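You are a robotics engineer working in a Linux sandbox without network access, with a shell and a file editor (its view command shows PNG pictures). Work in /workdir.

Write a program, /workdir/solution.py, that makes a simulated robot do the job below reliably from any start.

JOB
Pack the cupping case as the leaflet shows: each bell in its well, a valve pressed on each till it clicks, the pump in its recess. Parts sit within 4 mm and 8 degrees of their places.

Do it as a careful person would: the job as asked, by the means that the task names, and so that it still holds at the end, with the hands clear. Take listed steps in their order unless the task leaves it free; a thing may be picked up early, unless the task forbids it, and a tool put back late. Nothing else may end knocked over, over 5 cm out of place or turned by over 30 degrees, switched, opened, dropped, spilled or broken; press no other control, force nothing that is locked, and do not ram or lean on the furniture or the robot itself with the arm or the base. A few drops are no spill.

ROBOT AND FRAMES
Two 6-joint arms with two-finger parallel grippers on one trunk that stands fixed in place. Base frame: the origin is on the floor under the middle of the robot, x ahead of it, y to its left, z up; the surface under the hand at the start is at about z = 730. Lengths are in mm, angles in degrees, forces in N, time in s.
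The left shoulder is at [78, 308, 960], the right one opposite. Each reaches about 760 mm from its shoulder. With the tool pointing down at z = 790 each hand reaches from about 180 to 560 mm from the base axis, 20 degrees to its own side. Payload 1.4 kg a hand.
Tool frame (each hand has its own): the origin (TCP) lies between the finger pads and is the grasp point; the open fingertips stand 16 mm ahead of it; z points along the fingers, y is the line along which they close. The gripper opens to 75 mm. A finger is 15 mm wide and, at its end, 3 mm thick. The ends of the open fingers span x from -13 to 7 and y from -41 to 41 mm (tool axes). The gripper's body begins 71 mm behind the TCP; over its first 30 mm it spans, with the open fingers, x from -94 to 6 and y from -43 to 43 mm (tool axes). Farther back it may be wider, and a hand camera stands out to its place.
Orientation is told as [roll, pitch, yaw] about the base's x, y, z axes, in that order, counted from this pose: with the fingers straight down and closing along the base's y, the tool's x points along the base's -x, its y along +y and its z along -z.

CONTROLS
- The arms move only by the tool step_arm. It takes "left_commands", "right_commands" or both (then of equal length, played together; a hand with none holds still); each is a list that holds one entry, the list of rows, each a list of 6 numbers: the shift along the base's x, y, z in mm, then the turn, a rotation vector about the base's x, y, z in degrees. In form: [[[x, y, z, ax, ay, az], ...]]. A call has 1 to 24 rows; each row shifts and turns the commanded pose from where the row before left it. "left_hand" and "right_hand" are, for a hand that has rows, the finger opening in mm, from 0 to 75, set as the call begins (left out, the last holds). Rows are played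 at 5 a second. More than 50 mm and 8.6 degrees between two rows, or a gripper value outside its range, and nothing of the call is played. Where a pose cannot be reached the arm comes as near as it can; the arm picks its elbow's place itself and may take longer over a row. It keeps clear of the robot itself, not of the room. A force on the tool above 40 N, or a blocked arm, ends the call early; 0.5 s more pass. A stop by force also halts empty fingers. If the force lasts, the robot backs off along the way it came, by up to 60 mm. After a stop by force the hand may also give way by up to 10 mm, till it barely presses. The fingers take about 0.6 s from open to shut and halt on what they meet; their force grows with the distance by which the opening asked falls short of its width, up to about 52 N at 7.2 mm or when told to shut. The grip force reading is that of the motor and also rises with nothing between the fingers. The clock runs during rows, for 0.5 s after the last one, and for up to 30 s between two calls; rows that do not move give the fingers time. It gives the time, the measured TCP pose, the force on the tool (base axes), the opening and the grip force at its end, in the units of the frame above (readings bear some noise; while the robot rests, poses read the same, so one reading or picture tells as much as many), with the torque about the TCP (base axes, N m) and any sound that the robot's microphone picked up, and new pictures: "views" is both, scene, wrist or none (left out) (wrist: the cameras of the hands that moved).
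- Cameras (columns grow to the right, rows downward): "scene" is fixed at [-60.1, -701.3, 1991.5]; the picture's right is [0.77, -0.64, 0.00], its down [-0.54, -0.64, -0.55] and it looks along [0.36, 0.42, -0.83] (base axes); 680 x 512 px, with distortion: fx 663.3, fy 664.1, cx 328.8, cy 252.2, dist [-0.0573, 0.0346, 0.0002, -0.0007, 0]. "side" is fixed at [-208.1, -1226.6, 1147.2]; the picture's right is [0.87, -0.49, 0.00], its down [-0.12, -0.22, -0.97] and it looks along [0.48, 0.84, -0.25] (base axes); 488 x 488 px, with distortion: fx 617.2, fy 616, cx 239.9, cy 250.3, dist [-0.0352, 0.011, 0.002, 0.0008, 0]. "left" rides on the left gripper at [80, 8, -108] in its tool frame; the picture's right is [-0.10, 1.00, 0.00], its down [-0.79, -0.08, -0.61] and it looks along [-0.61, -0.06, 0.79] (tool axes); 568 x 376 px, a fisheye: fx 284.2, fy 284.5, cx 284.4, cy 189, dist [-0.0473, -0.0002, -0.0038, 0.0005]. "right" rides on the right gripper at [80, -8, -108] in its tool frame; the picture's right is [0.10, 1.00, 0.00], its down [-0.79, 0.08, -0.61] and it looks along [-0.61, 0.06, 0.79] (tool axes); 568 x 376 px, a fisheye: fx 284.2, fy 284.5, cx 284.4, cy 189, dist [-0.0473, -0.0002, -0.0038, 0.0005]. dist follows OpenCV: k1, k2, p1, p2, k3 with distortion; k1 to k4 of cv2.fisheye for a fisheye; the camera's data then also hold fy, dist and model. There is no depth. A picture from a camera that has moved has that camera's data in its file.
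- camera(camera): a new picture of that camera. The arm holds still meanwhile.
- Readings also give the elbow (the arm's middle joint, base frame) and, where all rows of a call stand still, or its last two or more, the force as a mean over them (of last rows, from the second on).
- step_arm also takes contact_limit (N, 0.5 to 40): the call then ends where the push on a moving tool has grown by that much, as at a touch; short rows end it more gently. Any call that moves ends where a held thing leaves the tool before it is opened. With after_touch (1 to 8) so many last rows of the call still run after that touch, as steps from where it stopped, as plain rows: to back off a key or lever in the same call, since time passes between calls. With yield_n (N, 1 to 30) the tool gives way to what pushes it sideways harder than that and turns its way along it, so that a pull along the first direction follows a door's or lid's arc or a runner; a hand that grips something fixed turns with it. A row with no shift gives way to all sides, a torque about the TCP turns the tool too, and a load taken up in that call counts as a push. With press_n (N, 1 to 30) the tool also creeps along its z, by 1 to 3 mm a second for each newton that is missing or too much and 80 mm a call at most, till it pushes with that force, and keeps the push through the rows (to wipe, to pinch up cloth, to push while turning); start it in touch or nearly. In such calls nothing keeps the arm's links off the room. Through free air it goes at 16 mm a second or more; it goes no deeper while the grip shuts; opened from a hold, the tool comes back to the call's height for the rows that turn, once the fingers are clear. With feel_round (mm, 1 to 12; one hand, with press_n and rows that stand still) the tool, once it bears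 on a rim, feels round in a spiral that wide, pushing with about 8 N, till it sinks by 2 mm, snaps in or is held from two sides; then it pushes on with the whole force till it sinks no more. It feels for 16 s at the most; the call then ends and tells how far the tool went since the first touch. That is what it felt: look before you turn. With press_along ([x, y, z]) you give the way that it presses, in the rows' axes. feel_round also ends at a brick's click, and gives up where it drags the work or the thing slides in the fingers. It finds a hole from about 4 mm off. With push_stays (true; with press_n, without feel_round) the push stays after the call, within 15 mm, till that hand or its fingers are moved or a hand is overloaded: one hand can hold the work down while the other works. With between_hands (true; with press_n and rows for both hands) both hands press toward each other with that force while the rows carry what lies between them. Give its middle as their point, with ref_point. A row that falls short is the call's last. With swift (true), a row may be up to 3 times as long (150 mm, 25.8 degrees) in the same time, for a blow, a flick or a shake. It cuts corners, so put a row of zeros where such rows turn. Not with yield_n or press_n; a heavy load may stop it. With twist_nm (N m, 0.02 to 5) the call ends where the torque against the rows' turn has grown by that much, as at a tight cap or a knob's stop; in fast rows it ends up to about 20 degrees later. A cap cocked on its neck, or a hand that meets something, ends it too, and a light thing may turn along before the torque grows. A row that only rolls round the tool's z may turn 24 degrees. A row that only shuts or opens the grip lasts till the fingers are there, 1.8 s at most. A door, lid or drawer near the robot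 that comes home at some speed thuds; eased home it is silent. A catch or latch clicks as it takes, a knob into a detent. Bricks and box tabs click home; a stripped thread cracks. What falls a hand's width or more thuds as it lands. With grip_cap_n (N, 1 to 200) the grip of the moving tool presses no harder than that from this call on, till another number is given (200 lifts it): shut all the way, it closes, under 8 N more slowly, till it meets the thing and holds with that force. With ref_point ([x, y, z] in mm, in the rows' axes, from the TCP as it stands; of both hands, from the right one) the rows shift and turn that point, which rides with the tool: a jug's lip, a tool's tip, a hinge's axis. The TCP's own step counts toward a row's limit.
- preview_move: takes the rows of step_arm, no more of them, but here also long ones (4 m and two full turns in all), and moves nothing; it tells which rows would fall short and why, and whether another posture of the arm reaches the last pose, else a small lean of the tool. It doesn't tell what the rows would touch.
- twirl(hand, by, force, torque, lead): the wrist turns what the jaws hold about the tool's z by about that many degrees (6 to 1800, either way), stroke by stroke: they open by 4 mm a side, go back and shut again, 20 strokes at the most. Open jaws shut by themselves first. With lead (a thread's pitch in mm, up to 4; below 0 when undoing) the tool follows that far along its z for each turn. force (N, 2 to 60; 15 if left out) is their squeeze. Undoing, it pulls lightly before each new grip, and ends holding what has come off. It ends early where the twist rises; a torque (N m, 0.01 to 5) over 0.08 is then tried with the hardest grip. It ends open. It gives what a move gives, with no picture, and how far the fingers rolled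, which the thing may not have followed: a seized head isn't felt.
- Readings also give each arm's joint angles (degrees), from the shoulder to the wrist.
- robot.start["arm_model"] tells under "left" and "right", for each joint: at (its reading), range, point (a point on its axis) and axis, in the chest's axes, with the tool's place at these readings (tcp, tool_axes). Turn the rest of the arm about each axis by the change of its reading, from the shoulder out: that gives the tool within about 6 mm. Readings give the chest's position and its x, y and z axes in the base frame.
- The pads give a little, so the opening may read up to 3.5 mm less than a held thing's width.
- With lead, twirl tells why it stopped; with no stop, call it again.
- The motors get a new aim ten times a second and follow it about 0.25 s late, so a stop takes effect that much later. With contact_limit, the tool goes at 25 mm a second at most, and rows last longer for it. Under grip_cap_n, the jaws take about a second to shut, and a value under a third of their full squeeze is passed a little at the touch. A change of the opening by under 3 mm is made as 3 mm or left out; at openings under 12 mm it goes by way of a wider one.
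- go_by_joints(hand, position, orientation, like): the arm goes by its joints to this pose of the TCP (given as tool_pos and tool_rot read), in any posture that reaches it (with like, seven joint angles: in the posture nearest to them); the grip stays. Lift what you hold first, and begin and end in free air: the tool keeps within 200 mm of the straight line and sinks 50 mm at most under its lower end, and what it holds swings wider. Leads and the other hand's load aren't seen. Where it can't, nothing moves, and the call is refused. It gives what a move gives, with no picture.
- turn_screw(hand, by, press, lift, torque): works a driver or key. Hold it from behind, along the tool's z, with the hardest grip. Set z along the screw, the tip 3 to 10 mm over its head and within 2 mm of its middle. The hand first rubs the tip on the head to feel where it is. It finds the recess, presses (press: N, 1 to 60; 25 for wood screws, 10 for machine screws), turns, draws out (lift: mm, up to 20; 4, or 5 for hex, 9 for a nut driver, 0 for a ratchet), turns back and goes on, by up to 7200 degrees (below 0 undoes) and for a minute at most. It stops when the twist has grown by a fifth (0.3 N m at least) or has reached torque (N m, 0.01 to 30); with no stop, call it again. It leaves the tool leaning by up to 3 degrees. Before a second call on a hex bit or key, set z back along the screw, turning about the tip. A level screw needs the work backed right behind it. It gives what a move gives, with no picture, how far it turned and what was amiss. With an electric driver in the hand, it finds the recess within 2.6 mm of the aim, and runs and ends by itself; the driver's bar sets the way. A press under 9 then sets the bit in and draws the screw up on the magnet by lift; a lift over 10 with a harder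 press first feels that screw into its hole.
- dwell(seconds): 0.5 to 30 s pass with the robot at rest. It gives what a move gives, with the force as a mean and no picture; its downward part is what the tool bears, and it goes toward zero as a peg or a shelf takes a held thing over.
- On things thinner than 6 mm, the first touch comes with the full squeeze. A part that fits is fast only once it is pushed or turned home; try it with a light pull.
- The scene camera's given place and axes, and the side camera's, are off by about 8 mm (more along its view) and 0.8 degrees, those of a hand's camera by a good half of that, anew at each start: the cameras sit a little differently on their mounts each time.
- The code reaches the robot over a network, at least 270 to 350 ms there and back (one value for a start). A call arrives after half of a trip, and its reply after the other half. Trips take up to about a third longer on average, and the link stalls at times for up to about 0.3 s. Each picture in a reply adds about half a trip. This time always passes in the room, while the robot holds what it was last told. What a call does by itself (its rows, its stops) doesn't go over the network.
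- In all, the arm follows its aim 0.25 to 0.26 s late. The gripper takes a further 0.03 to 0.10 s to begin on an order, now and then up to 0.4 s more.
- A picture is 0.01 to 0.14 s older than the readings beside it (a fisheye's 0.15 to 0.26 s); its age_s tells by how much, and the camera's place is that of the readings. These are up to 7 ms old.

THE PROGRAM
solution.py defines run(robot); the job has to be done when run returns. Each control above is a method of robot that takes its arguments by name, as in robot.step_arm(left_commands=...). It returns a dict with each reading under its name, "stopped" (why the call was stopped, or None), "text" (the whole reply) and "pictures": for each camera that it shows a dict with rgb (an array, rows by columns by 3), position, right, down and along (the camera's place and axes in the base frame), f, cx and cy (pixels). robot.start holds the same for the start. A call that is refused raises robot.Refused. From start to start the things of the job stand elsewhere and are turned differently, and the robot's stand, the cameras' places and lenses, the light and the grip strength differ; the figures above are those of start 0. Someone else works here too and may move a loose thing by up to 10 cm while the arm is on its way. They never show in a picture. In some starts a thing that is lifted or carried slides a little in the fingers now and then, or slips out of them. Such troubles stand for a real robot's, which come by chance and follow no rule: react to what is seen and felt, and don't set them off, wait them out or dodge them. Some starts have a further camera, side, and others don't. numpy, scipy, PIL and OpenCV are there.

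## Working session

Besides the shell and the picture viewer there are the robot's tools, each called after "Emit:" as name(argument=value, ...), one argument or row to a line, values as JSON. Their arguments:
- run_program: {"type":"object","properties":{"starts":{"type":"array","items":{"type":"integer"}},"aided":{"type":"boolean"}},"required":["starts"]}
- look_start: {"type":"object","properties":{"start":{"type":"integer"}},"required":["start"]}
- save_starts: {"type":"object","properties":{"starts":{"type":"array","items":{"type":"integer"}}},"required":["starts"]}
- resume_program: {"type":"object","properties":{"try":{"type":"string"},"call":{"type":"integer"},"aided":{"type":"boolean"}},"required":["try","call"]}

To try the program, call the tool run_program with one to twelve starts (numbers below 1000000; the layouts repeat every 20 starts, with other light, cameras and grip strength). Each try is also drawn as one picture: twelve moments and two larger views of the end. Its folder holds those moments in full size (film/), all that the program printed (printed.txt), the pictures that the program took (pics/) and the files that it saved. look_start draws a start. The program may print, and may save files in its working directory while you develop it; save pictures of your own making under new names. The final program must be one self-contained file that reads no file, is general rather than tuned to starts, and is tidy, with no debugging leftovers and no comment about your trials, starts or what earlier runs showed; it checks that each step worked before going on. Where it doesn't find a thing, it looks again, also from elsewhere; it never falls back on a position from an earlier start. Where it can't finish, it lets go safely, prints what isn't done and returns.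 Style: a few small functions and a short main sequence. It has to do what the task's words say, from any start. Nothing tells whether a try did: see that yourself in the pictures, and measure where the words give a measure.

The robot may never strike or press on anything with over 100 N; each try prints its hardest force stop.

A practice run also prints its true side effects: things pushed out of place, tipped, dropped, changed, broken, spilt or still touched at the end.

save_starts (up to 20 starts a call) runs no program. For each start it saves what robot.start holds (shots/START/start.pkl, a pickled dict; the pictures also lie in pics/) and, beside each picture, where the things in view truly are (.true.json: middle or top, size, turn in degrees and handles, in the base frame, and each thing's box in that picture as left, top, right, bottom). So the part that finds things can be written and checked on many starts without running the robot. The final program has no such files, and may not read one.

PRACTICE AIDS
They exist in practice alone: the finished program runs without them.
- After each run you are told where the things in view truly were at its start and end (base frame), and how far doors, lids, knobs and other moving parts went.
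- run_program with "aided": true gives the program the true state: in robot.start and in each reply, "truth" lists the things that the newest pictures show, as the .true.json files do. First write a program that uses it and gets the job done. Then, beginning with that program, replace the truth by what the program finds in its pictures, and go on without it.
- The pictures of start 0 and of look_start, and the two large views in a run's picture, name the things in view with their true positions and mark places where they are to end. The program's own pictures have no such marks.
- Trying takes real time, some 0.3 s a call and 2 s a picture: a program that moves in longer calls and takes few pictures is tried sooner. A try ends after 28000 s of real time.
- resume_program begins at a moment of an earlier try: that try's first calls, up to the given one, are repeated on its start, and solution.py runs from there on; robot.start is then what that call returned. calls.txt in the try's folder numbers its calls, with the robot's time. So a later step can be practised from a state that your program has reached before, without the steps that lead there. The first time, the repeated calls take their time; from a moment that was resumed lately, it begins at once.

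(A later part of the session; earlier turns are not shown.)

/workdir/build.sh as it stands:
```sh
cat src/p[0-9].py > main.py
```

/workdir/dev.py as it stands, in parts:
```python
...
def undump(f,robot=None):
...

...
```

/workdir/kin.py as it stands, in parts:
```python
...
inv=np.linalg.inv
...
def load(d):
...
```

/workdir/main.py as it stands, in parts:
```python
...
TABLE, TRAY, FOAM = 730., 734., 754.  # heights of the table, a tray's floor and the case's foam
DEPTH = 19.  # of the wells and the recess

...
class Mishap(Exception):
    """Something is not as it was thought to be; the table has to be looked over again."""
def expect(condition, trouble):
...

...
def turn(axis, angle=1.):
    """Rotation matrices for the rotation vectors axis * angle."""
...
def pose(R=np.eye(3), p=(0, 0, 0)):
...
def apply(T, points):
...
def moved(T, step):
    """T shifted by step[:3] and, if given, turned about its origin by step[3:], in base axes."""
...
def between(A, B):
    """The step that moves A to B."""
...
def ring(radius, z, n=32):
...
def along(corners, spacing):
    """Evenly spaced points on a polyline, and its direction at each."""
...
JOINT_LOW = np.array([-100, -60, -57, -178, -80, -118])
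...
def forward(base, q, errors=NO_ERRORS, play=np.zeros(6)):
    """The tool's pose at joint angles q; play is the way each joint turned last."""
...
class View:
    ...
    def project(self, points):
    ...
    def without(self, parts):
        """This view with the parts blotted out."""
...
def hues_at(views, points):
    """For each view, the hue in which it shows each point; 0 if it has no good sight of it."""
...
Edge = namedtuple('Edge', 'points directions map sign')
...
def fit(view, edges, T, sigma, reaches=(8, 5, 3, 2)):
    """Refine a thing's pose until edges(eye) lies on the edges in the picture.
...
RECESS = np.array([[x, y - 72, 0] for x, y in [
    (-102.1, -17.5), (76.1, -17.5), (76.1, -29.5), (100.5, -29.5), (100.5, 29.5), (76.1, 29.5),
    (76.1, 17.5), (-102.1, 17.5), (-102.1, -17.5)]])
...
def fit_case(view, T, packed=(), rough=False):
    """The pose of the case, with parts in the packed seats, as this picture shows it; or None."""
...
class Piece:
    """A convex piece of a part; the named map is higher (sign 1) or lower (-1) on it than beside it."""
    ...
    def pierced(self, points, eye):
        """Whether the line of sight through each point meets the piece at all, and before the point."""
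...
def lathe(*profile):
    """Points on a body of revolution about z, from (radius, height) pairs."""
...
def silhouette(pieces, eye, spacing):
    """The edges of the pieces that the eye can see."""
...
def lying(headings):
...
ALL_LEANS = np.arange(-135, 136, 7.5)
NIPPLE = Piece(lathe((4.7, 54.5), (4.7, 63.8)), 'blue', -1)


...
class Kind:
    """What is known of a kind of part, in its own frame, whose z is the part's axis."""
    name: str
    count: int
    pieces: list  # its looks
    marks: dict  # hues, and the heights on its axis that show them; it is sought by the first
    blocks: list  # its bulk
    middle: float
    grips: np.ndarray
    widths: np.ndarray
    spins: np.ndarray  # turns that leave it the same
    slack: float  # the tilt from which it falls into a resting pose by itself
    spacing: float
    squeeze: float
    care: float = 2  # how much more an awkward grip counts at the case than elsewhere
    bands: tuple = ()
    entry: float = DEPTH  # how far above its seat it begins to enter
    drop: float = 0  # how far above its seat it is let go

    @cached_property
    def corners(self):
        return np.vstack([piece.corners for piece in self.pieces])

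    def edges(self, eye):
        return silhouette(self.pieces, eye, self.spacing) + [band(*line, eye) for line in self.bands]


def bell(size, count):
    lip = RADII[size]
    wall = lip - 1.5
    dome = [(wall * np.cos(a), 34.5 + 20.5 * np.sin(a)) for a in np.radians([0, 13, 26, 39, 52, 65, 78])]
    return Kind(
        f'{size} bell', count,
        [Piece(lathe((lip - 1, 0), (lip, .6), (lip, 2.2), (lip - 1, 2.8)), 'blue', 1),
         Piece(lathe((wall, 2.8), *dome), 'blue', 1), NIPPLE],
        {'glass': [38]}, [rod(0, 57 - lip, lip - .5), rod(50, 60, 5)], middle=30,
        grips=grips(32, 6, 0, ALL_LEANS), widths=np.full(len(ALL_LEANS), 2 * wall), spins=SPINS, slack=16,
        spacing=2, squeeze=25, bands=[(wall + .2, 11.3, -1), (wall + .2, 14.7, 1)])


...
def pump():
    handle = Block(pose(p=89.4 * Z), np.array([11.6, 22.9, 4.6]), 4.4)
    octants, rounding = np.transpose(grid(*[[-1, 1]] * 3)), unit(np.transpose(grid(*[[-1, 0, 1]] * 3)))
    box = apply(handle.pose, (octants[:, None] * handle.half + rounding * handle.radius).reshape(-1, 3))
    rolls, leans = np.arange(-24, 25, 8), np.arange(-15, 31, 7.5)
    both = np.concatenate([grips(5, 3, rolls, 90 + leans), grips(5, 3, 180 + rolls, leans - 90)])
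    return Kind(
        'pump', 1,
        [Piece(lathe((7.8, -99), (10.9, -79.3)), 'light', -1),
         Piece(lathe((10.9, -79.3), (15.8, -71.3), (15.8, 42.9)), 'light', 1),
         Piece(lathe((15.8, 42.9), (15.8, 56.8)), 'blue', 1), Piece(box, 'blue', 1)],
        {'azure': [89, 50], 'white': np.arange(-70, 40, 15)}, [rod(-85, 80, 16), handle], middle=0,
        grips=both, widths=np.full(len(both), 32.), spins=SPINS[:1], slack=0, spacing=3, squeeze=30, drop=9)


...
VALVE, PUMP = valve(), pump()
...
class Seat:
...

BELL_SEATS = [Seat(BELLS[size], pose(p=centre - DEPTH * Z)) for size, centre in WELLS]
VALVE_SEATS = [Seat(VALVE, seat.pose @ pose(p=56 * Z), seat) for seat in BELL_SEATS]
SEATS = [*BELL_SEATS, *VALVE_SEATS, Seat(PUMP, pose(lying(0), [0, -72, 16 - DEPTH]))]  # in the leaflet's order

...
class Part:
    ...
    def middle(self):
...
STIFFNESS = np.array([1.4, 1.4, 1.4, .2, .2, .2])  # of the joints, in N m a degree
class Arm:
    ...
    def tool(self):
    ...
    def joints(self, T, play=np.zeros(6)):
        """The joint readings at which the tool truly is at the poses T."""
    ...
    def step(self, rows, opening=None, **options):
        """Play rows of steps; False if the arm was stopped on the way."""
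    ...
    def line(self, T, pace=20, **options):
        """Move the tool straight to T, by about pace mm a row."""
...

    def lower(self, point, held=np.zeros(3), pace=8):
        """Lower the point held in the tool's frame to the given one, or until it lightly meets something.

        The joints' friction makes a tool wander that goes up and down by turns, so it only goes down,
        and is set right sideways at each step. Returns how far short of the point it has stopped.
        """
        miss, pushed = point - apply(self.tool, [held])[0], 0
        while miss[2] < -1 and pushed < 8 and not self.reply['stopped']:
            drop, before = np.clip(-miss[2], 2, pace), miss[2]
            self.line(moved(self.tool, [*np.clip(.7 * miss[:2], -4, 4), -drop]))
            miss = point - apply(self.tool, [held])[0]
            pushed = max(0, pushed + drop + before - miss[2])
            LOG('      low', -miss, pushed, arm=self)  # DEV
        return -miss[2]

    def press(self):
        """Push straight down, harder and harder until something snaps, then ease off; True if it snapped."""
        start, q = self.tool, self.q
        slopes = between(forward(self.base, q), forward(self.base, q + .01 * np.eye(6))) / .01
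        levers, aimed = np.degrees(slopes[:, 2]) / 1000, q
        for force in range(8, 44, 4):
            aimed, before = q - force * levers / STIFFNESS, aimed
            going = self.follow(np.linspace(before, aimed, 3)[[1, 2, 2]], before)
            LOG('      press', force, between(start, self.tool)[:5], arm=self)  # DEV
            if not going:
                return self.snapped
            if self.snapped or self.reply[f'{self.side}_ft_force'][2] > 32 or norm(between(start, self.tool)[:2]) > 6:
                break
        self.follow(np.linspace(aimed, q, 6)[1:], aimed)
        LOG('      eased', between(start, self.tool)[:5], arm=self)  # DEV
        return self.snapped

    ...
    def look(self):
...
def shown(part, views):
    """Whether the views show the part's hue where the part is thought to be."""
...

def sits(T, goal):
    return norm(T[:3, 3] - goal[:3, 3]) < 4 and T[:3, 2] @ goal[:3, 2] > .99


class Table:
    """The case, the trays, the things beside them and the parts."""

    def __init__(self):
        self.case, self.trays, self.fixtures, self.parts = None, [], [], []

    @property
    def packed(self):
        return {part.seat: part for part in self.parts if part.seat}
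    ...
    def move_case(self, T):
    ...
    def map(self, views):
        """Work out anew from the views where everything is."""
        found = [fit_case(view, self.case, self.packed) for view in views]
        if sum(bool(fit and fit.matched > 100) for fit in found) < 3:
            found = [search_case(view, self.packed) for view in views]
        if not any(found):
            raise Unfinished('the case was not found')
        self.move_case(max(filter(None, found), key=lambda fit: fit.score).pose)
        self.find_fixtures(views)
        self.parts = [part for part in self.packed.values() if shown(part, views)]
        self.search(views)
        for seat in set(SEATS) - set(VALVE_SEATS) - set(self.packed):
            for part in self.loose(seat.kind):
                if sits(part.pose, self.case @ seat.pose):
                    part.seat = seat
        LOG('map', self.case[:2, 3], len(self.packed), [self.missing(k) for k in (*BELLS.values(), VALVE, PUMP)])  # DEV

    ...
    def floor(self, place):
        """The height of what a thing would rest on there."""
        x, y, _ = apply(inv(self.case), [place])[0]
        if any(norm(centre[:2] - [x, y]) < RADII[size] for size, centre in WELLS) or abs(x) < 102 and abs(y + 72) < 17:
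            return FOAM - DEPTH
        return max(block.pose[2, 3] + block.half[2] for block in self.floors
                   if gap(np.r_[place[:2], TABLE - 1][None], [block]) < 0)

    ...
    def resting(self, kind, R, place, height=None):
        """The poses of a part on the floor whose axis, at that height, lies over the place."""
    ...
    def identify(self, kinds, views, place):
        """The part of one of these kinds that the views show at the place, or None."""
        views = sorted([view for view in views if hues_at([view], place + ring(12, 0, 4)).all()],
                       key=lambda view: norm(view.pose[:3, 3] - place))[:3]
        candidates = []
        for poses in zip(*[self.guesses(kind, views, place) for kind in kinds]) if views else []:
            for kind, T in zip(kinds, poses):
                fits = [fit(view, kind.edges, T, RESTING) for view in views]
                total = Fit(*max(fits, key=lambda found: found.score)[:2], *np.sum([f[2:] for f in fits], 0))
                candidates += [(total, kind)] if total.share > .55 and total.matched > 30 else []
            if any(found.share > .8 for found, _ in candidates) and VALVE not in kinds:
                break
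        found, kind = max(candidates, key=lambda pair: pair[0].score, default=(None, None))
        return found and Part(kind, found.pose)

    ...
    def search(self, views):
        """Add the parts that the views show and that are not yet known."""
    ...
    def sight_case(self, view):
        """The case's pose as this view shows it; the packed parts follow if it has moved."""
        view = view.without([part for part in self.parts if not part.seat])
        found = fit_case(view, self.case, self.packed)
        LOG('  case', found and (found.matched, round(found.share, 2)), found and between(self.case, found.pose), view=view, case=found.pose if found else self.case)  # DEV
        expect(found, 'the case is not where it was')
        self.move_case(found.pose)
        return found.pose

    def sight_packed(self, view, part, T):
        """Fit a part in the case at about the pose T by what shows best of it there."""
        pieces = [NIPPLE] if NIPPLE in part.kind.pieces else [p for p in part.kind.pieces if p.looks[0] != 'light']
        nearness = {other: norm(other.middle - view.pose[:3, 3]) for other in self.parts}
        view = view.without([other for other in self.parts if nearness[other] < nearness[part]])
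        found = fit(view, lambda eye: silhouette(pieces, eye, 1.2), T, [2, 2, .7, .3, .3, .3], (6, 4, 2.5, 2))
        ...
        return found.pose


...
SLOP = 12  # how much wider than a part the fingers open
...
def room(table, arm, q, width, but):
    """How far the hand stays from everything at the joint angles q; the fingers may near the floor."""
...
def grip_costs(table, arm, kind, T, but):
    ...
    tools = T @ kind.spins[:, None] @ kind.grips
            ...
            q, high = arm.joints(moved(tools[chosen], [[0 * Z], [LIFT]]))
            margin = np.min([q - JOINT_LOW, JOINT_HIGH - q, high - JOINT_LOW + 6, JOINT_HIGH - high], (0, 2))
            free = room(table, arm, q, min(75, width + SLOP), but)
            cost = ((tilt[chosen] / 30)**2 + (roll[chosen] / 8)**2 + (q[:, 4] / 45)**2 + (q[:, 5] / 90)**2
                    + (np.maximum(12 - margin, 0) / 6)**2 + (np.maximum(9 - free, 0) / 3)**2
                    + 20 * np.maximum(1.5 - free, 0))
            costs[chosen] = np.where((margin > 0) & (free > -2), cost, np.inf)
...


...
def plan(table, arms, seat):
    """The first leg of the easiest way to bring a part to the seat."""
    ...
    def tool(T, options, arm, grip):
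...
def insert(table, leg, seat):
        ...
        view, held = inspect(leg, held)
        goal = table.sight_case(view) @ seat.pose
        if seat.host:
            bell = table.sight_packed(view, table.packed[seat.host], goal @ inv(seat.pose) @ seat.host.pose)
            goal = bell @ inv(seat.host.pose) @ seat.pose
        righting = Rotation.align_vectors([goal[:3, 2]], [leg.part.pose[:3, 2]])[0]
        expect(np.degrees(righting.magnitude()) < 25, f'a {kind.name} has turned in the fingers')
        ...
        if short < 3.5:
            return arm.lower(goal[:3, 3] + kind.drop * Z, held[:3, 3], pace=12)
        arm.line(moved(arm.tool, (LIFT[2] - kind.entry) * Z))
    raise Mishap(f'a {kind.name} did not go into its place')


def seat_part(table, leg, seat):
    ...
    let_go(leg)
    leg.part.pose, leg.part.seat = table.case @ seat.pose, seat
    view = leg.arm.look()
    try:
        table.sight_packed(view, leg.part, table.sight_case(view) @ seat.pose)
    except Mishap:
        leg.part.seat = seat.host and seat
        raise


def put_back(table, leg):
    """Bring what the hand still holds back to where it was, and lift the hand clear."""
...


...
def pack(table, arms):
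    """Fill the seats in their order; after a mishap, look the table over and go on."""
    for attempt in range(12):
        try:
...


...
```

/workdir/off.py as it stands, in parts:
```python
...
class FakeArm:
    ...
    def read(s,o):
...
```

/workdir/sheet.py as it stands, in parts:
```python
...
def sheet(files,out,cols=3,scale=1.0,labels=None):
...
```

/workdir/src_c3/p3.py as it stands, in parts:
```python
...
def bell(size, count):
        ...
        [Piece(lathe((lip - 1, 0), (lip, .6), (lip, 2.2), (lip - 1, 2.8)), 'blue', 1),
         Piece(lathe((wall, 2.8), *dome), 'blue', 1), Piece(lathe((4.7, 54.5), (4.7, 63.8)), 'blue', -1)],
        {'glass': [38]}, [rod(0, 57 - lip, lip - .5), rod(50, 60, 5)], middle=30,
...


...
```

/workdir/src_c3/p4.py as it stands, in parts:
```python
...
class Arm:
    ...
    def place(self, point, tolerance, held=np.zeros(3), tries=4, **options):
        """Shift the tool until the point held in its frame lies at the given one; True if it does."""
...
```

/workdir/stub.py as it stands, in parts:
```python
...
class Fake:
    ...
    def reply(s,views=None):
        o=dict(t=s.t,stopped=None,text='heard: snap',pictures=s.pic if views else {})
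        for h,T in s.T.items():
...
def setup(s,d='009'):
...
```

```bash
cd /workdir && cat > t20.py <<'E'
from dev import *
R=pickle.load(open('rows.pkl','rb'))
R=[r for r in R if r['run'] in('015_start0','015_start2','015_start3') or r['i']<160]
for lo,hi in (-60,-48),(-48,-40),(-40,-30),(-30,-20),(-20,-10),(-10,5),(5,25),(25,90):
    S=[r for r in R if lo<r['q'][2]<=hi];Lw=[r for r in S if r['low'] and r['dx'][2]<-1]
    if not Lw:continue
    e=np.array([turn(Z,-r['q'][0])@(r['dx']-r['dxc'])[:3] for r in Lw]);F=np.array([norm(r['F'][:2]) for r in S])
    print(lo,hi,len(Lw),'mean',e.mean(0),'sd',e.std(0),'F',np.percentile(F,[50,90,100]))
E
python3 t20.py; grep -c . runs/015_start0/trace.txt; grep -e pick -e BLOCKED -e MISHAP -e map runs/015_start0/trace.txt | cut -c1-100 | awk '{printf "%s %s %s %s %s| ", $1,$2,$3,$4,$5}'; echo; tail -22 runs/015_start0/trace.txt | cut -c1-170
```

```text
-60 -48 4 mean [ 0.03 -0.53 -1.58] sd [0.51 0.3  1.8 ] F [ 4.96 12.79 16.55]
-48 -40 72 mean [-0.    0.02 -0.2 ] sd [1.2  0.64 2.56] F [ 4.4  12.05 14.99]
-40 -30 137 mean [ 0.04 -0.03 -0.09] sd [0.95 0.54 2.12] F [ 3.11  9.89 14.07]
-30 -20 125 mean [-0.02 -0.08 -0.12] sd [0.72 0.44 1.49] F [ 2.61  8.07 12.59]
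-20 -10 33 mean [-0.06 -0.09 -0.05] sd [0.84 0.51 1.02] F [ 2.98  8.13 10.33]
-10 5 102 mean [0.04 0.06 0.05] sd [0.79 0.55 0.87] F [2.12 6.08 9.79]
5 25 83 mean [-0.03 -0.13 -0.14] sd [0.67 0.57 0.71] F [2.28 5.13 8.26]
25 90 102 mean [-0.08  0.06 -0.11] sd [0.79 0.55 0.72] F [1.46 4.05 6.91]
551
#54 map [481.2 -91. ]| #56 pick large bell right| #79 pick large bell right| #103 MISHAP a large bell| #154 map [481.7 -91.4] 2| #156 pick large bell left| #174 pick large bell right| #200 pick medium bell left| #224 pick medium bell left| #248 pick medium bell left| #272 pick small bell left| #294 pick small bell left| #321 pick valve right 16| #340 pick valve right 3| #367 pick valve right 16| #383 pick valve right 3| #409 pick valve right 14| #427 pick valve right 2| #451 pick valve right 19| #471 pick valve left 6| #499 pick valve right 15| #517 pick valve right 0| #544 pick valve right 18| #562 pick valve left 13| #581 pick valve right 0| #607 pick valve right 19| #625 pick valve left 12| #642 pick valve left 2| #669 pick valve right 25| #685 pick valve right 12| #702 pick valve right 1| #718 BLOCKED (0, 0) 5.97| #728 BLOCKED (0, 0) 5.23| #738 BLOCKED (-1.2, 0) 5.49| #759 pick pump right 1| 
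#754       eased [-0.7 -0.2 -1.5 -0.1  0.2] F[-5.5, -3.1, -2.6] 
#757   case (90, 0.96) [-0.1  0.3 -0.3  0.1  0.1 -0. ] [o120]
#757   packed 66 0.96 [ 0.3 -0.9 -0.5] [o121]
#757 SNAP 
#759 pick pump right 1 True [ 384.6 -390.6  750.2] 165 0.92 [ 1.8 -0.1  0.2 -0.1] [o122]
#761       low [-0.1  0.7 22.6] 0 F[0.9, 0.4, 0.7] 
#762       low [ 0.5 -0.5 14.7] 0.11 F[0.1, -0.3, 0.5] 
#763       low [ 1.  -0.4  6.9] 0.31 F[1.2, -0.6, 0.3] 
#764       low [-0.6  0.4 -0.5] 0 F[0.4, 0.2, 0.4] 
#765   shut 31.0 [-0.6  0.8 -1.  -0.1 -0.4 -0.1] F[2.9, -1.5, -0.2] 
#769   held 80 0.6 [-1.4 -0.6 -0.1] slid 84 0.63 [-1.4 -0.7 -0.2] F[-1.7, -0.5, -0.9] 
#769   case (54, 0.86) [ 1.3 -0.6  0.5 -0.   0.  -0.1] [o124]
#771       low [-0.2 -0.2 17.5] 0 F[2.2, 0.3, -0.3] 
#772       low [ 0.4  0.3 14.1] 0.65 F[0.4, -0.5, -0.1] 
#773       low [-0.5  0.2  9.9] 0.41 F[-0.1, 0.5, -0.4] 
#774       low [-0.1  0.5  7. ] 1.52 F[0.3, 0.0, -0.2] 
#775       low [-0.2  0.5  2.2] 0.73 F[0.2, -1.0, -0.5] 
#776       low [-0.4  0.1 -0.2] 0.53 F[-0.3, -0.8, -0.2] 
#776   entered (0, 0) -0.2 
#777       low [-0.5  0.   0.2] 0.24 F[-0.6, 0.5, 0.1] 
#780   case (85, 0.79) [-0.9  0.4 -0.2  0.   0.  -0. ] [o125]
#780   packed 119 0.72 [1.1 0.3 2. ] [o126]
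```

```bash
cd /workdir && python3 - <<'E'
from dev import *
from sheet import sheet
L=pickle.load(open('runs/015_start0/lite.pkl','rb'))
print([t for t in L[-1][2]['truth'] if 'pump' in t['name']] or [t for t in L[-2][2]['truth'] if 'pump' in t['name']])
print([t for t in L[0][2]['truth'] if 'pump' in t['name'] or 'case' in t['name']])
sheet([cv2.imread('runs/015_start0/o%03d.jpg'%n) for n in (123,126)],'v/a.png',2,.7)
E
ls runs/015_start0/film
```

```text
[{'name': 'hand pump', 'centre': [410.0, -100.0, 758.0], 'size': [198.0, 56.0, 32.0], 'yaw': -90.0, 'tilt': 0, 'foot_top_z': [742.0, 774.0]}]
[{'name': 'cupping case', 'centre': [480.0, -100.0, 744.0], 'size': [290.0, 225.0, 28.0], 'yaw': -90.0, 'tilt': 0, 'foot_top_z': [730.0, 758.0]}, {'name': 'hand pump', 'centre': [376.0, -398.0, 750.0], 'size': [198.0, 56.0, 32.0], 'yaw': 92.0, 'tilt': 0, 'foot_top_z': [734.0, 766.0]}]
00_0s.png
01_36s.png
02_96s.png
03_151s.png
04_210s.png
05_293s.png
06_447s.png
07_618s.png
08_764s.png
09_898s.png
10_1106s.png
11_1240s.png
```

View /workdir/v/a.png

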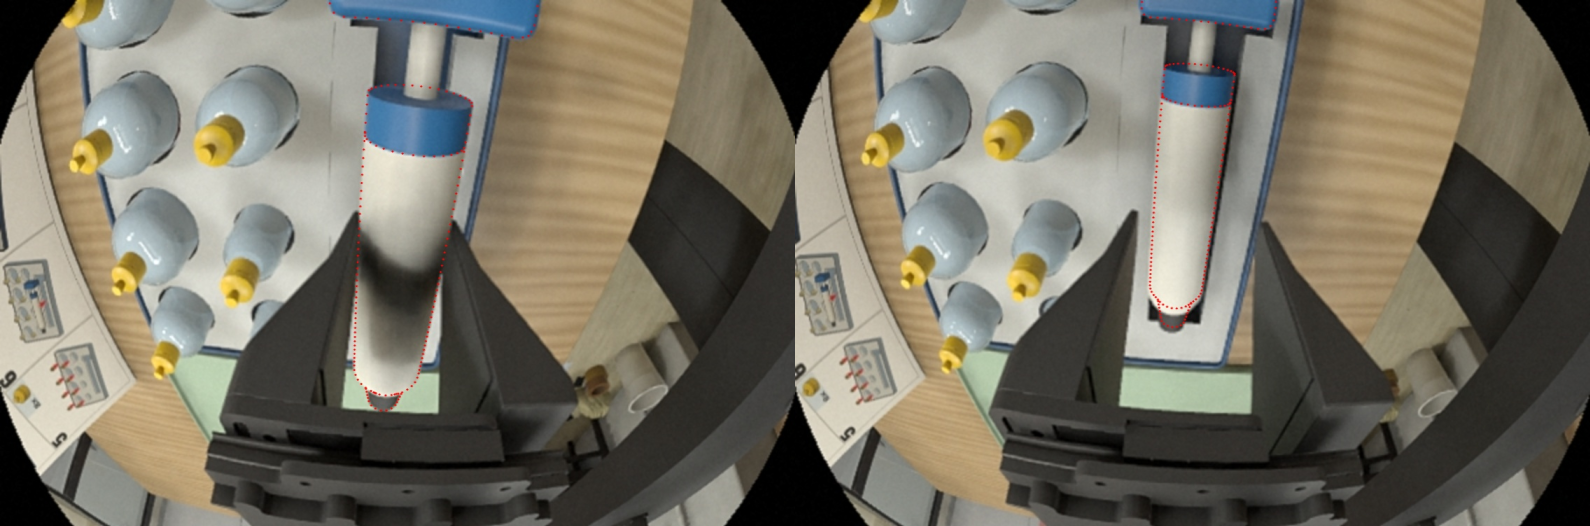

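```bash
cd /workdir && python3 - <<'E'
from dev import *
from sheet import sheet
arms,W,V=undump('runs/009_start0/setup.pkl')
c=apply(W.case,[[0,-72,0]])[0]
def obl(v):
    e=(inv(W.case)@v.pose)[:3,3]-[0,-72,0];return abs(e[1])/e[2]-norm(e)/300
ims=[]
for v in sorted([v for v in V if hues_at([v],apply(W.case,RECESS)).all()],key=obl)[-2:]:
    T=fit_case(v,W.case).pose;u=v.project(apply(T,RECESS));lo=u.min(0)-15;s=700/(np.ptp(u,axis=0).max()+30)
    M=np.array([[s,0,-s*lo[0]],[0,s,-s*lo[1]]]);im=cv2.warpAffine(v.picture['rgb'][...,::-1],M,(700,500),flags=cv2.INTER_CUBIC)
    im=np.uint8(255*(im/255)**.6)
    for z,col in (0,(0,0,255)),(-12,(0,255,0)),(-19,(0,255,255)):
        for p in v.project(apply(T,along(RECESS,7)[0]+z*Z)):cv2.circle(im,tuple(np.int32(M@np.r_[p,1]).tolist()),1,col,-1)
    ims.append(im)
sheet(ims,'v/a.png',2,1)
E
```

```text
(no output)
```

View /workdir/v/a.png

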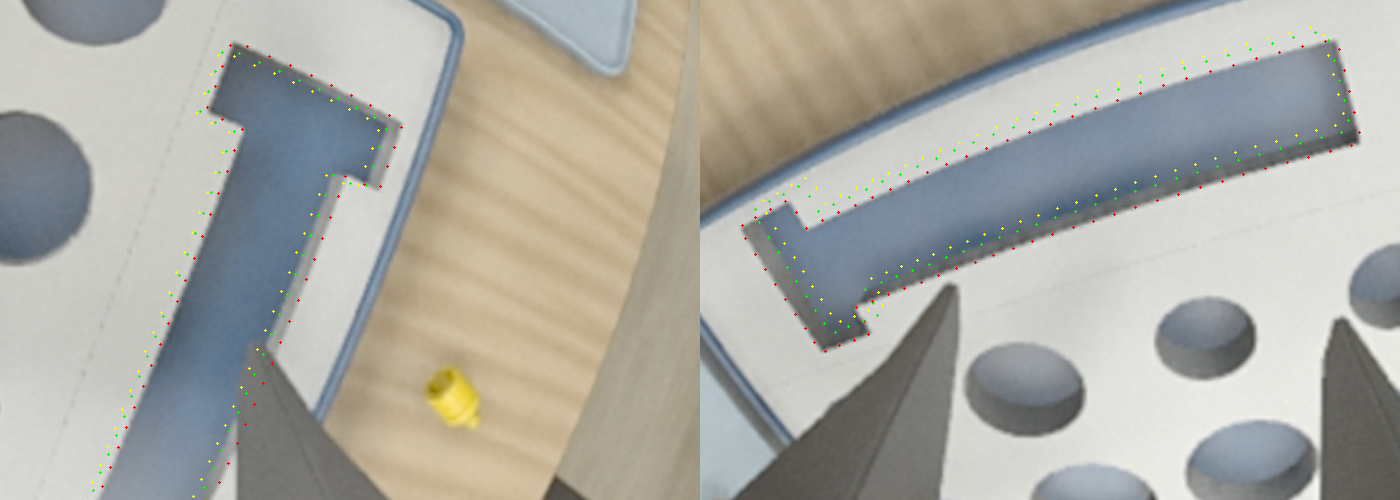

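```bash
cd /workdir && grep -h -B0 -A1 'snap' runs/015_start[02]/trace.txt | grep -v '^--' | sed 's/heard: snap//; s/  */ /g' | paste - - | cut -c1-190; awk -F'[# ]' '$2>=709 && $2<=748' runs/015_start0/trace.txt | cut -c1-120 | sed 's/  */ /g'
```

```text
#361 press 20 [-1.3 -0.9 -6.2 -0.5 0.7] F[0.3, 0.3, 20.7] 	#362 eased [ 0.7 -0.1 -3. -0.2 0.2] F[-7.9, -2.5, 0.5] 
#403 press 16 [-1.1 -0.5 -4.4 -0. 0.1] F[1.4, 0.1, 16.8] 	#404 eased [ 0.3 -0.3 -2.2 0.2 -0.4] F[-3.3, -0.9, 0.2] 
#445 press 12 [-0.6 -0.4 -2.8 -0. 0.1] F[1.5, 0.1, 11.9] 	#446 eased [ 0.4 -0.1 -1.6 0. -0.2] F[-2.4, -1.5, 1.9] 
#492 press 24 [ -4.8 2.1 -11. 0.6 1.5] F[0.4, -0.8, 24.0] 	#493 eased [ 0.1 -1. -2. -0. 0.2] F[-3.6, 1.7, 2.5] 
#538 press 24 [-0.7 -0.5 -5. -0.4 0.5] F[-0.2, -0.4, 22.7] 	#539 eased [ 0.3 0.8 -1.7 -0.2 0.3] F[6.3, 2.0, -1.1] 
#601 press 20 [ 0.6 -0.5 -6. -0.1 0.1] F[0.8, -0.5, 18.9] 	#602 eased [ 0. -0.9 -2.4 0.1 0.2] F[8.7, 1.9, -1.0] 
#662 press 20 [-1.6 0.8 -6.2 0.2 0.3] F[0.3, -0.9, 19.6] 	#663 eased [-0.1 0.2 -1.9 0.1 0. ] F[-7.9, 4.2, 0.2] 
#753 press 16 [-0.6 -0.3 -4. -0.3 0.2] F[2.0, 0.8, 16.6] 	#754 eased [-0.7 -0.2 -1.5 -0.1 0.2] F[-5.5, -3.1, -2.6] 
#569 press 20 [-0.2 -0. -7.2 -0.2 0.3] F[3.4, 1.9, 18.8] 	#570 eased [-0.7 -0.1 -2.8 -0.2 0.3] F[-6.0, -4.0, -0.4] 
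#614 press 20 [-0.5 -0.9 -6.3 -0.5 0.1] F[1.0, 0.9, 19.6] 	#615 eased [ 0. 0.2 -1.9 -0.3 -0.1] F[-5.2, -4.2, 1.2] 
#669 press 20 [-0.3 0.9 -4.8 0.3 -0.1] F[-1.8, 1.1, 18.7] 	#670 eased [-0.3 0.1 -2.3 0.1 -0.1] F[-3.8, 2.6, 0.7] 
#715 press 24 [-0. -0.4 -6.4 -0.2 0.2] F[-1.0, -0.5, 21.9] 	#716 eased [ 0.6 -0.5 -1.3 -0. 0. ] F[7.9, 3.4, 0.0] 
#760 press 24 [ -5.5 -2.7 -11.8 -0.8 1.3] F[1.0, 0.6, 23.5] 	#761 eased [ 0.2 1.6 -2.2 -0.1 0.1] F[8.3, 5.7, 0.7] 
#827 press 12 [-0.6 0.8 -3.4 0.2 0.1] F[-4.8, 2.2, 11.2] 	#828 eased [ 0.2 0.3 -0.9 -0. -0.1] F[8.1, -4.0, -0.2] 
#900 press 16 [-0.8 -0.3 -6.2 -0.2 0.2] F[-0.7, -0.5, 14.8] 	#901 eased [-0.7 0.3 -1.9 -0.2 -0.1] F[11.2, 2.3, 0.7] 
#965 press 16 [-2.1 -1.2 -7.4 -0.4 0.8] F[-3.2, 0.1, 13.9] 	#966 eased [-0.1 -0.9 -2.9 -0. 0.4] F[8.1, 5.3, 0.4] 
#711 held 32 1.0 [-1.3 1.7 -0.1] slid 33 1.0 [-2. 3.1 1.4] F[-5.1, -2.1, -0.8] 
#711 case (97, 0.94) [-1.3 0.9 -0.2 0. 0.2 0.2] [o109]
#711 packed 32 0.8 [ 0.8 -1.1 0.1] [o110]
#713 low [ 0.2 -1. 16. ] 0 F[2.5, 0.2, 0.1] 
#714 low [ 1.2 0. 14.7] 2.76 F[0.9, 0.1, 1.2] 
#715 low [ 0.4 -0.4 10.1] 2.13 F[8.1, 4.7, 0.6] 
#716 low [-0.5 -0.3 6.5] 2.51 F[5.6, 1.7, 2.5] 
#717 low [-0.5 0. 6.3] 6.35 F[5.3, 1.2, 4.0] 
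#718 low [-0.2 0.2 6. ] 10.0 F[5.6, 2.3, 5.2] 
#718 BLOCKED (0, 0) 5.97 
#720 held 29 0.91 [-0.3 0.5 0. ] slid 30 0.91 [-0.9 2. 2.3] F[-2.5, -1.5, -1.0] 
#720 case (92, 0.93) [ 0.5 -0.5 -0.1 0.2 0. -0.1] [o112]
#720 packed 30 0.75 [ 0.7 -0.7 0.2] [o113]
#722 low [-0.9 0.3 17.4] 0 F[4.7, 2.9, 0.5] 
#723 low [-0.5 0.4 15.1] 1.65 F[2.0, 1.4, 0.2] 
#724 low [ 1.1 0.9 15. ] 5.57 F[5.5, 3.3, -0.2] 
#725 low [ 0.7 1. 11.1] 5.66 F[-9.2, -5.1, -0.2] 
#726 low [0.1 0.3 7.3] 5.84 F[1.1, 0.6, 0.5] 
#727 low [-0.1 0.2 5.4] 7.95 F[0.9, 0.3, 2.2] 
#728 low [0. 0.4 5.2] 11.82 F[6.5, 3.3, 5.7] 
#728 BLOCKED (0, 0) 5.23 
#730 held 29 0.91 [ 0. -0. 0.] slid 29 0.91 [-0.1 0.4 0.7] F[-0.3, -0.4, -0.5] 
#730 case (92, 0.94) [-0.1 -0.6 -0.4 0.1 0.1 -0.1] [o115]
#730 packed 30 0.75 [ 0.9 -0.6 0.1] [o116]
#732 low [-1. -0.5 18.7] 0 F[5.9, 3.5, 0.0] 
#733 low [ 0.2 0. 18. ] 3.3 F[2.6, 1.2, -0.2] 
#734 low [ 0.9 0.3 14.9] 4.18 F[1.0, 1.0, -0.2] 
#735 low [ 0.4 0.2 11. ] 4.3 F[2.6, 1.6, 0.3] 
#736 low [ 0.2 -0.1 7.1] 4.47 F[1.2, 0.1, 0.2] 
#737 low [0.7 0.1 5.8] 7.09 F[4.5, 2.7, 3.6] 
#738 low [0.7 0.3 5.5] 10.82 F[5.5, 3.6, 5.5] 
#738 BLOCKED (-1.2, 0) 5.49 
#740 held 27 0.84 [-0. 0.1 0. ] slid 28 0.85 [-0.6 1.4 2. ] F[-0.2, -0.4, -0.9] 
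#740 case (95, 0.92) [-0.3 0.7 -0.4 0.1 0.1 0.1] [o118]
#740 packed 30 0.75 [ 0.9 -0.8 0. ] [o119]
#742 low [-0.3 0.4 22.7] 0 F[-2.3, -1.4, -1.2] 
#743 low [ 0.7 0.5 20.2] 1.52 F[2.3, 2.1, 1.4] 
#744 low [-0.1 -0.4 15.4] 0.73 F[-0.8, -0.1, -0.2] 
#745 low [ 0.8 0.6 14.1] 3.44 F[9.7, 4.7, 0.2] 
#746 low [ 0. -0.3 9.3] 2.62 F[1.9, 1.1, 1.5] 
#747 low [ 0. -0.3 5.4] 2.75 F[3.5, 3.4, 0.4] 
#748 low [ 0.2 -0.1 3.4] 4.78 F[-1.7, -0.6, 0.9] 
```

```bash
cd /workdir && cat > ed.py <<'E'
def sub(f,a,b):
    f='/workdir/src/p%d.py'%f if isinstance(f,int) else f
    s=open(f).read();assert a in s,(f,a);open(f,'w').write(s.replace(a,b,1))
def cut(f,a,b,new):
    f='/workdir/src/p%d.py'%f if isinstance(f,int) else f
    s=open(f).read();i=s.index(a);j=s.index(b,i) if b else len(s);open(f,'w').write(s[:i]+new+s[j:])
E
python3 - <<'E'
from ed import *
sub(1,"DEPTH = 19.  # of the wells and the recess","WELL_DEPTH, RECESS_DEPTH = 19., 12.")
sub(3,"entry: float = DEPTH  #","entry: float = WELL_DEPTH  #")
sub(3,"    drop: float = 0  # how far above its seat it is let go\n","    drop: float = 0  # how far above its seat it may be let go\n")
sub(3,"squeeze=30, drop=9)","squeeze=30,\n        entry=RECESS_DEPTH, drop=7)")
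sub(3,"centre - DEPTH * Z","centre - WELL_DEPTH * Z")
sub(3,"SEATS = [*BELL_SEATS, *VALVE_SEATS, Seat(PUMP, pose(lying(0), [0, -72, 16 - DEPTH]))]  # in the leaflet's order",
"PUMP_SEAT = Seat(PUMP, pose(lying(0), [0, -72, 16 - RECESS_DEPTH]))\nSEATS = [*BELL_SEATS, *VALVE_SEATS, PUMP_SEAT]  # in the leaflet's order")
sub(3,"NIPPLE = Piece(lathe((4.7, 54.5), (4.7, 63.8)), 'blue', -1)\n","")
sub(3,"'blue', 1), NIPPLE],","'blue', 1), Piece(lathe((4.7, 54.5), (4.7, 63.8)), 'blue', -1)],")
sub(3,'''for line in self.bands]
''','''for line in self.bands]

    def packed_edges(self, eye):
        """What stands out against the foam: a bell's nipple in front of its dome, else the coloured pieces."""
        if not self.bands:
            return silhouette([piece for piece in self.pieces if piece.looks[0] != 'light'], eye, self.spacing)
        _, dome, nipple = self.pieces
        edge = silhouette([dome, nipple], eye, 1)[1]
        ahead = dome.pierced(edge.points, eye)[0]
        return [Edge(edge.points[ahead], edge.directions[ahead], *nipple.looks)]
''')
cut(4,'    def lower(','    def press(','''    def levers(self):
        """Each joint's lever, in m, for a force straight up or down on the tool."""
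        rises = forward(self.base, self.q + .01 * np.eye(6))[:, 2, 3] - forward(self.base, self.q)[2, 3]
        return rises / np.radians(.01) / 1000

    def lower(self, point, held=np.zeros(3), pace=8):
        """Lower the point held in the tool's frame to the given one, or until it lightly meets something.

        The joints' friction makes a tool wander that goes up and down by turns, so it only goes down,
        and is set right sideways at each step. Returns how far from the point it has stopped.
        """
        give = 1000 * np.radians(self.levers()[:3]**2 / STIFFNESS[:3]).sum()  # in mm a newton
        miss, pushed = point - apply(self.tool, [held])[0], 0
        while miss[2] < -1 and pushed < max(8, 2.5 * give) and not self.reply['stopped']:
            drop, before = np.clip(-miss[2], 2, pace), miss[2]
            self.line(moved(self.tool, [*np.clip(.7 * miss[:2], -4, 4), -drop]))
            miss = point - apply(self.tool, [held])[0]
            pushed = max(0, pushed + drop + before - miss[2])
            LOG('      low', -miss, pushed, arm=self)  # DEV
        return max(-miss[2], norm(miss[:2]) - 3)

''')
cut(4,"        start, q = self.tool, self.q\n","        for force in","        start, q, aimed, levers = self.tool, self.q, self.q, self.levers()\n")
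sub(4,"[:2]) > 6:","[:2]) > 10:")
cut(5,"        if any(norm(centre[:2] - [x, y])","        return max(block","        if abs(x) < 102 and abs(y + 72) < 17:\n            return FOAM - RECESS_DEPTH\n")
cut(5,"        self.search(views)\n        for seat in set","        LOG('map'","""        for seat in *BELL_SEATS, PUMP_SEAT:
            part = Part(seat.kind, self.case @ seat.pose, seat)
            if seat not in self.packed and shown(part, views) and sum(
                    self.fit_packed(view, part) is not None for view in nearest(views, part.middle, 4)) > 1:
                self.parts.append(part)
        self.search(views)
""")
cut(5,"def sits(","class Table",'''def nearest(views, place, count):
    """The nearest of the views that have a clear sight of the place."""
    return sorted([view for view in views if hues_at([view], place + ring(12, 0, 4)).all()],
                  key=lambda view: norm(view.pose[:3, 3] - place))[:count]


''')
cut(5,"        views = sorted([view for view in views if hues_at","        candidates = []","        views = nearest(views, place, 3)\n")
cut(5,"    def sight_packed",None,'''    def fit_packed(self, view, part, shift=np.eye(4)):
        """The pose in which the view shows a part in its seat, or None if it does not sit there."""
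        eye, T = view.pose[:3, 3], shift @ part.pose
        before = [other for other in self.parts if norm(other.middle - eye) < norm(part.middle - eye)]
        found = fit(view.without(before), part.kind.packed_edges, T, [2, 2, 1, .3, .3, .3], (6, 4, 2.5, 2))
        LOG('  packed', found.matched, round(found.share, 2), between(T, found.pose)[:3], view=view, parts=[(part.kind, found.pose)])  # DEV
        seated = found.matched > 7 and found.share > .55 and norm(between(T, found.pose)[:3]) < 4
        return found.pose if seated else None
''')
sub(5,'''        """The case's pose as this view shows it; the packed parts follow if it has moved."""''','''        """Follow the case, and what is packed in it, to where this view shows it; returns its tilt there."""''')
sub(5,"        self.move_case(found.pose)\n        return found.pose\n","        self.move_case(found.pose)\n        return found.pose @ inv(self.case)\n")
sub(6,"+ (np.maximum(12 - margin, 0) / 6)**2 + (np.maximum(9 - free, 0) / 3)**2\n","+ (np.maximum(12 - margin, 0) / 6)**2 + (np.minimum(stretch + 20, 0) / 14)**2\n                    + (np.maximum(9 - free, 0) / 3)**2 ")
sub(6,"**2                     + 20","**2 + 20")
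sub(6,"            free = room(table, arm, q, min(75, width + SLOP), but)\n","            free, stretch = room(table, arm, q, min(75, width + SLOP), but), np.minimum(q, high)[:, 2]\n")
sub(6,"high - JOINT_LOW + 6,","high - JOINT_LOW + 2,")
cut(8,"        goal = table.sight_case(view) @ seat.pose\n","        righting =",'''        shift = table.sight_case(view)
        goal = shift @ table.case @ seat.pose
        if seat.host:
            bell = table.fit_packed(view, table.packed[seat.host], shift)
            expect(bell is not None, 'a bell is no longer in its well')
            goal = bell @ inv(seat.host.pose) @ seat.pose
''')
sub(8,'''            return arm.lower(goal[:3, 3] + kind.drop * Z, held[:3, 3], pace=12)
''','''            return arm.lower(goal[:3, 3], held[:3, 3], pace=12)
        expect(short < 35, f'something is in the way of a {kind.name}')
''')
cut(8,"    leg.part.pose, leg.part.seat = table.case","def put_back",'''    leg.part.pose, leg.part.seat = table.case @ seat.pose, seat
    view = leg.arm.look()
    if table.fit_packed(view, leg.part, table.sight_case(view)) is None:
        leg.part.seat = seat if seat.host else None
        raise Mishap(f'a {seat.kind.name} does not seem to sit in its place')


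''')
sub(8,"for attempt in range(12):","for attempt in range(6):")
E
sh build.sh; grep -n "cost = (" -A4 main.py; cat > t6.py <<'E'
from dev import *
main.LOG=lambda *a,**k:0
def load(s):
    f=sorted(glob.glob(f'runs/01[5-9]_start{s}/snap*.pkl')+glob.glob(f'runs/02?_start{s}/snap0054.pkl'))
    arms,W=undump(f[0] if f else f'runs/009_start{s}/setup.pkl')[:2]
    for p in W.parts:p.seat=None
    return arms,W
def dry(arms,W):
    out=[]
    for seat in SEATS:
        o='';kind=seat.kind
        for n in range(5):
            try:leg=plan(W,arms,seat)
            except Mishap as e:o+='NONE';break
            f=lambda T:'%d/%d'%(np.degrees(np.arccos(-T[2,2])),leg.arm.joints(T)[2])
            o+='%s%.0f'%(leg.arm.side[0],leg.cost)+('(%s)'%f(leg.end@leg.grip) if leg.final else '')
            if leg.final:leg.part.pose=leg.end;leg.part.seat=seat;break
            z=leg.end[:3,2];R=np.eye(3) if z[2]>.8 else lying(np.degrees(np.arctan2(z[1],z[0])))
            leg.part.pose=W.resting(kind,R,apply(leg.end,[kind.middle*Z])[0])
        out.append(o)
    return ' '.join(out)
if __name__=='__main__':
  for s in sys.argv[1:]:
    t0=time.time();o=dry(*load(s));print(s,round(time.time()-t0),o,flush=True)
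E
export OMP_NUM_THREADS=1; (python3 t6.py 0 2 3 12 & python3 t6.py 5 7 11 9; wait)
```

```text
975:            cost = ((tilt[chosen] / 30)**2 + (roll[chosen] / 8)**2 + (q[:, 4] / 45)**2 + (q[:, 5] / 90)**2
976-                    + (np.maximum(12 - margin, 0) / 6)**2 + (np.minimum(stretch + 20, 0) / 14)**2
977-                    + (np.maximum(9 - free, 0) / 3)**2 + 20 * np.maximum(1.5 - free, 0))
978-            costs[chosen] = np.where((margin > 0) & (free > -2), cost, np.inf)
979-    return costs
5 16 l3(29/-18) l6(37/-22) l9(45/-27) l2(22/-21) l3(22/-24) l5(37/-14) l2(22/4) l4(7/-22) r13(37/-25) r9(29/-23) r6(29/-10) r18l6(30/-8) r21l16r3(22/-11) r19l14r2(15/-11) r19l12l2(15/-9) r21r15l3(22/-8) r2(7/-18)
0 23 r3(29/-17) r4(29/-7) l11r3(22/-15) l4(29/-25) l6(37/-26) l14(45/-39) l2(22/-13) l3(30/-17) r19r7(29/-18) r19r6(29/-8) r16r3(22/-14) r24l9(37/-11) r17r2(15/-8) r18l14r0(7/-14) r21l15l4(22/-15) r33l17r3(22/-7) r1(0/-2)
7 19 r2(22/-21) r2(22/-8) l8r2(15/-14) l3(29/-20) r4(29/23) l9(45/-30) l2(22/-9) l4(29/-12) r6(30/-9) r15r3(22/-10) r16r2(15/-15) r24r9(37/-10) r18r11r0(7/-12) r18r11r0(0/-15) r21l15l3(22/-11) r92r13r2(14/-12) r1(0/3)
2 19 r2(22/13) l2(22/-9) l1(7/-18) l6(37/-28) l3(29/-17) l4(30/-1) l12(45/-37) l6(37/-24) r12r0(7/-13) r15r2(15/-12) r15l2(15/-6) r15r0(7/-3) r21r6(29/-9) r21l4(22/-16) r20r13r2(15/-17) r27r15r3(22/-11) r24(15/-36)
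11 18 l2(22/-17) l4(30/-21) l9(37/-19) l3(22/-8) l1(15/-18) l8(37/2) l0(7/-6) l52(7/-18) r17l5(22/-18) l19l7(30/-18) r19r7(30/-11) r15l3(22/-8) r15r3(22/-12) r14r2(15/-9) r13l0(7/-8) l19l12l2(15/-6) r5(7/-23)
3 22 l5(30/-26) l7(37/-26) l11(45/-32) l3(30/-17) l3(29/-11) l5(37/-15) l2(15/-15) l9(7/-23) r22l9(37/-12) r26r20(52/-16) r26r14(45/-15) l23l7(30/-17) r24l17l6(29/-13) r27r18r6(30/-15) r24l15l2(15/-18) r29l15l4(22/-14) r8(29/-25)
12 20 l1(15/7) l1(15/-4) NONE l0(7/3) l0(0/-7) l0(7/-12) l0(0/14) l0(0/6) r9(37/-15) r18r6(30/-8) r14r2(15/-17) r18l12l1(7/1) r17r2(15/-16) r18r11r0(7/-9) l78l11l0(0/12) l90l11l0(0/4) l3(14/8)/workdir/t6.py:15: RuntimeWarning: invalid value encountered in arccos
  f=lambda T:'%d/%d'%(np.degrees(np.arccos(-T[2,2])),leg.arm.joints(T)[2])
Traceback (most recent call last):
  File "/workdir/t6.py", line 24, in <module>
    t0=time.time();o=dry(*load(s));print(s,round(time.time()-t0),o,flush=True)
                     ~~~^^^^^^^^^^
  File "/workdir/t6.py", line 16, in dry
    o+='%s%.0f'%(leg.arm.side[0],leg.cost)+('(%s)'%f(leg.end@leg.grip) if leg.final else '')
                                                   ~^^^^^^^^^^^^^^^^^^
  File "/workdir/t6.py", line 15, in <lambda>
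    f=lambda T:'%d/%d'%(np.degrees(np.arccos(-T[2,2])),leg.arm.joints(T)[2])
               ~~~~~~~^~~~~~~~~~~~~~~~~~~~~~~~~~~~~~~~~~~~~~~~~~~~~~~~~~~~~~
ValueError: cannot convert float NaN to integer
```

```bash
cd /workdir && sed -i 's/np.arccos(-T\[2,2\])/np.arccos(min(1,-T[2,2]))/' t6.py && cat > t21.py <<'E'
from t6 import *
from sheet import sheet
from t4 import truth
arms,W,V=undump('runs/009_start12/setup.pkl')
for p in W.parts:print(p.kind.name,p.middle.round(),p.pose[:3,2].round(1),end=' | ')
for b in W.fixtures:print(b.pose[:3,3],b.half)
b=[p for p in W.parts if p.middle[1]>560][0]
ims=[]
for v in nearest(V,b.middle,2):
    im=cv2.resize(v.picture['rgb'][...,::-1],None,fx=1.3,fy=1.3,interpolation=cv2.INTER_CUBIC)
    B=W.fixtures[1];lo=B.pose[:3,3]-B.half;hi=B.pose[:3,3]+B.half
    for z in 730,822:
        for u in v.project(along([[lo[0],hi[1],z],[lo[0],lo[1],z],[hi[0],lo[1],z],[hi[0],hi[1],z]],8)[0]):cv2.circle(im,tuple(np.int32(u*1.3).tolist()),1,(0,0,255),-1)
    ims.append(im)
sheet(ims,'v/a.png',2,1)
E
python3 t21.py
```

```text
pump [ 262. -182.  750.] [ 0.6  0.8 -0. ] | valve [ 426. -115.  742.] [-0.7 -0.7  0. ] | valve [ 384. -141.  742.] [0.1 1.  0. ] | valve [ 435. -306.  743.] [-0.  0.  1.] | valve [ 423. -265.  743.] [-0.6 -0.8  0. ] | valve [ 305. -322.  742.] [ 1.  -0.3  0. ] | valve [222.  11. 738.] [ 0.7 -0.7 -0. ] | valve [219. -34. 738.] [ 0.8 -0.6  0. ] | valve [ 224. -391.  739.] [-0.9 -0.5  0. ] | medium bell [350. 312. 764.] [0. 0. 1.] | large bell [256. 577. 762.] [0. 0. 1.] | medium bell [472. 385. 764.] [ 0. -0.  1.] | small bell [444. 315. 764.] [-0.  0.  1.] | small bell [366. 512. 765.] [0. 0. 1.] | medium bell [227. 409. 764.] [0. 0. 1.] | large bell [465. 489. 765.] [ 0. -0.  1.] | large bell [372. 445. 764.] [0. 0. 1.] | [658.6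   25.02 830.  ] [230.05 113.47 200.  ]
[336.5 719.  622. ] [167.5 140.  200. ]
```

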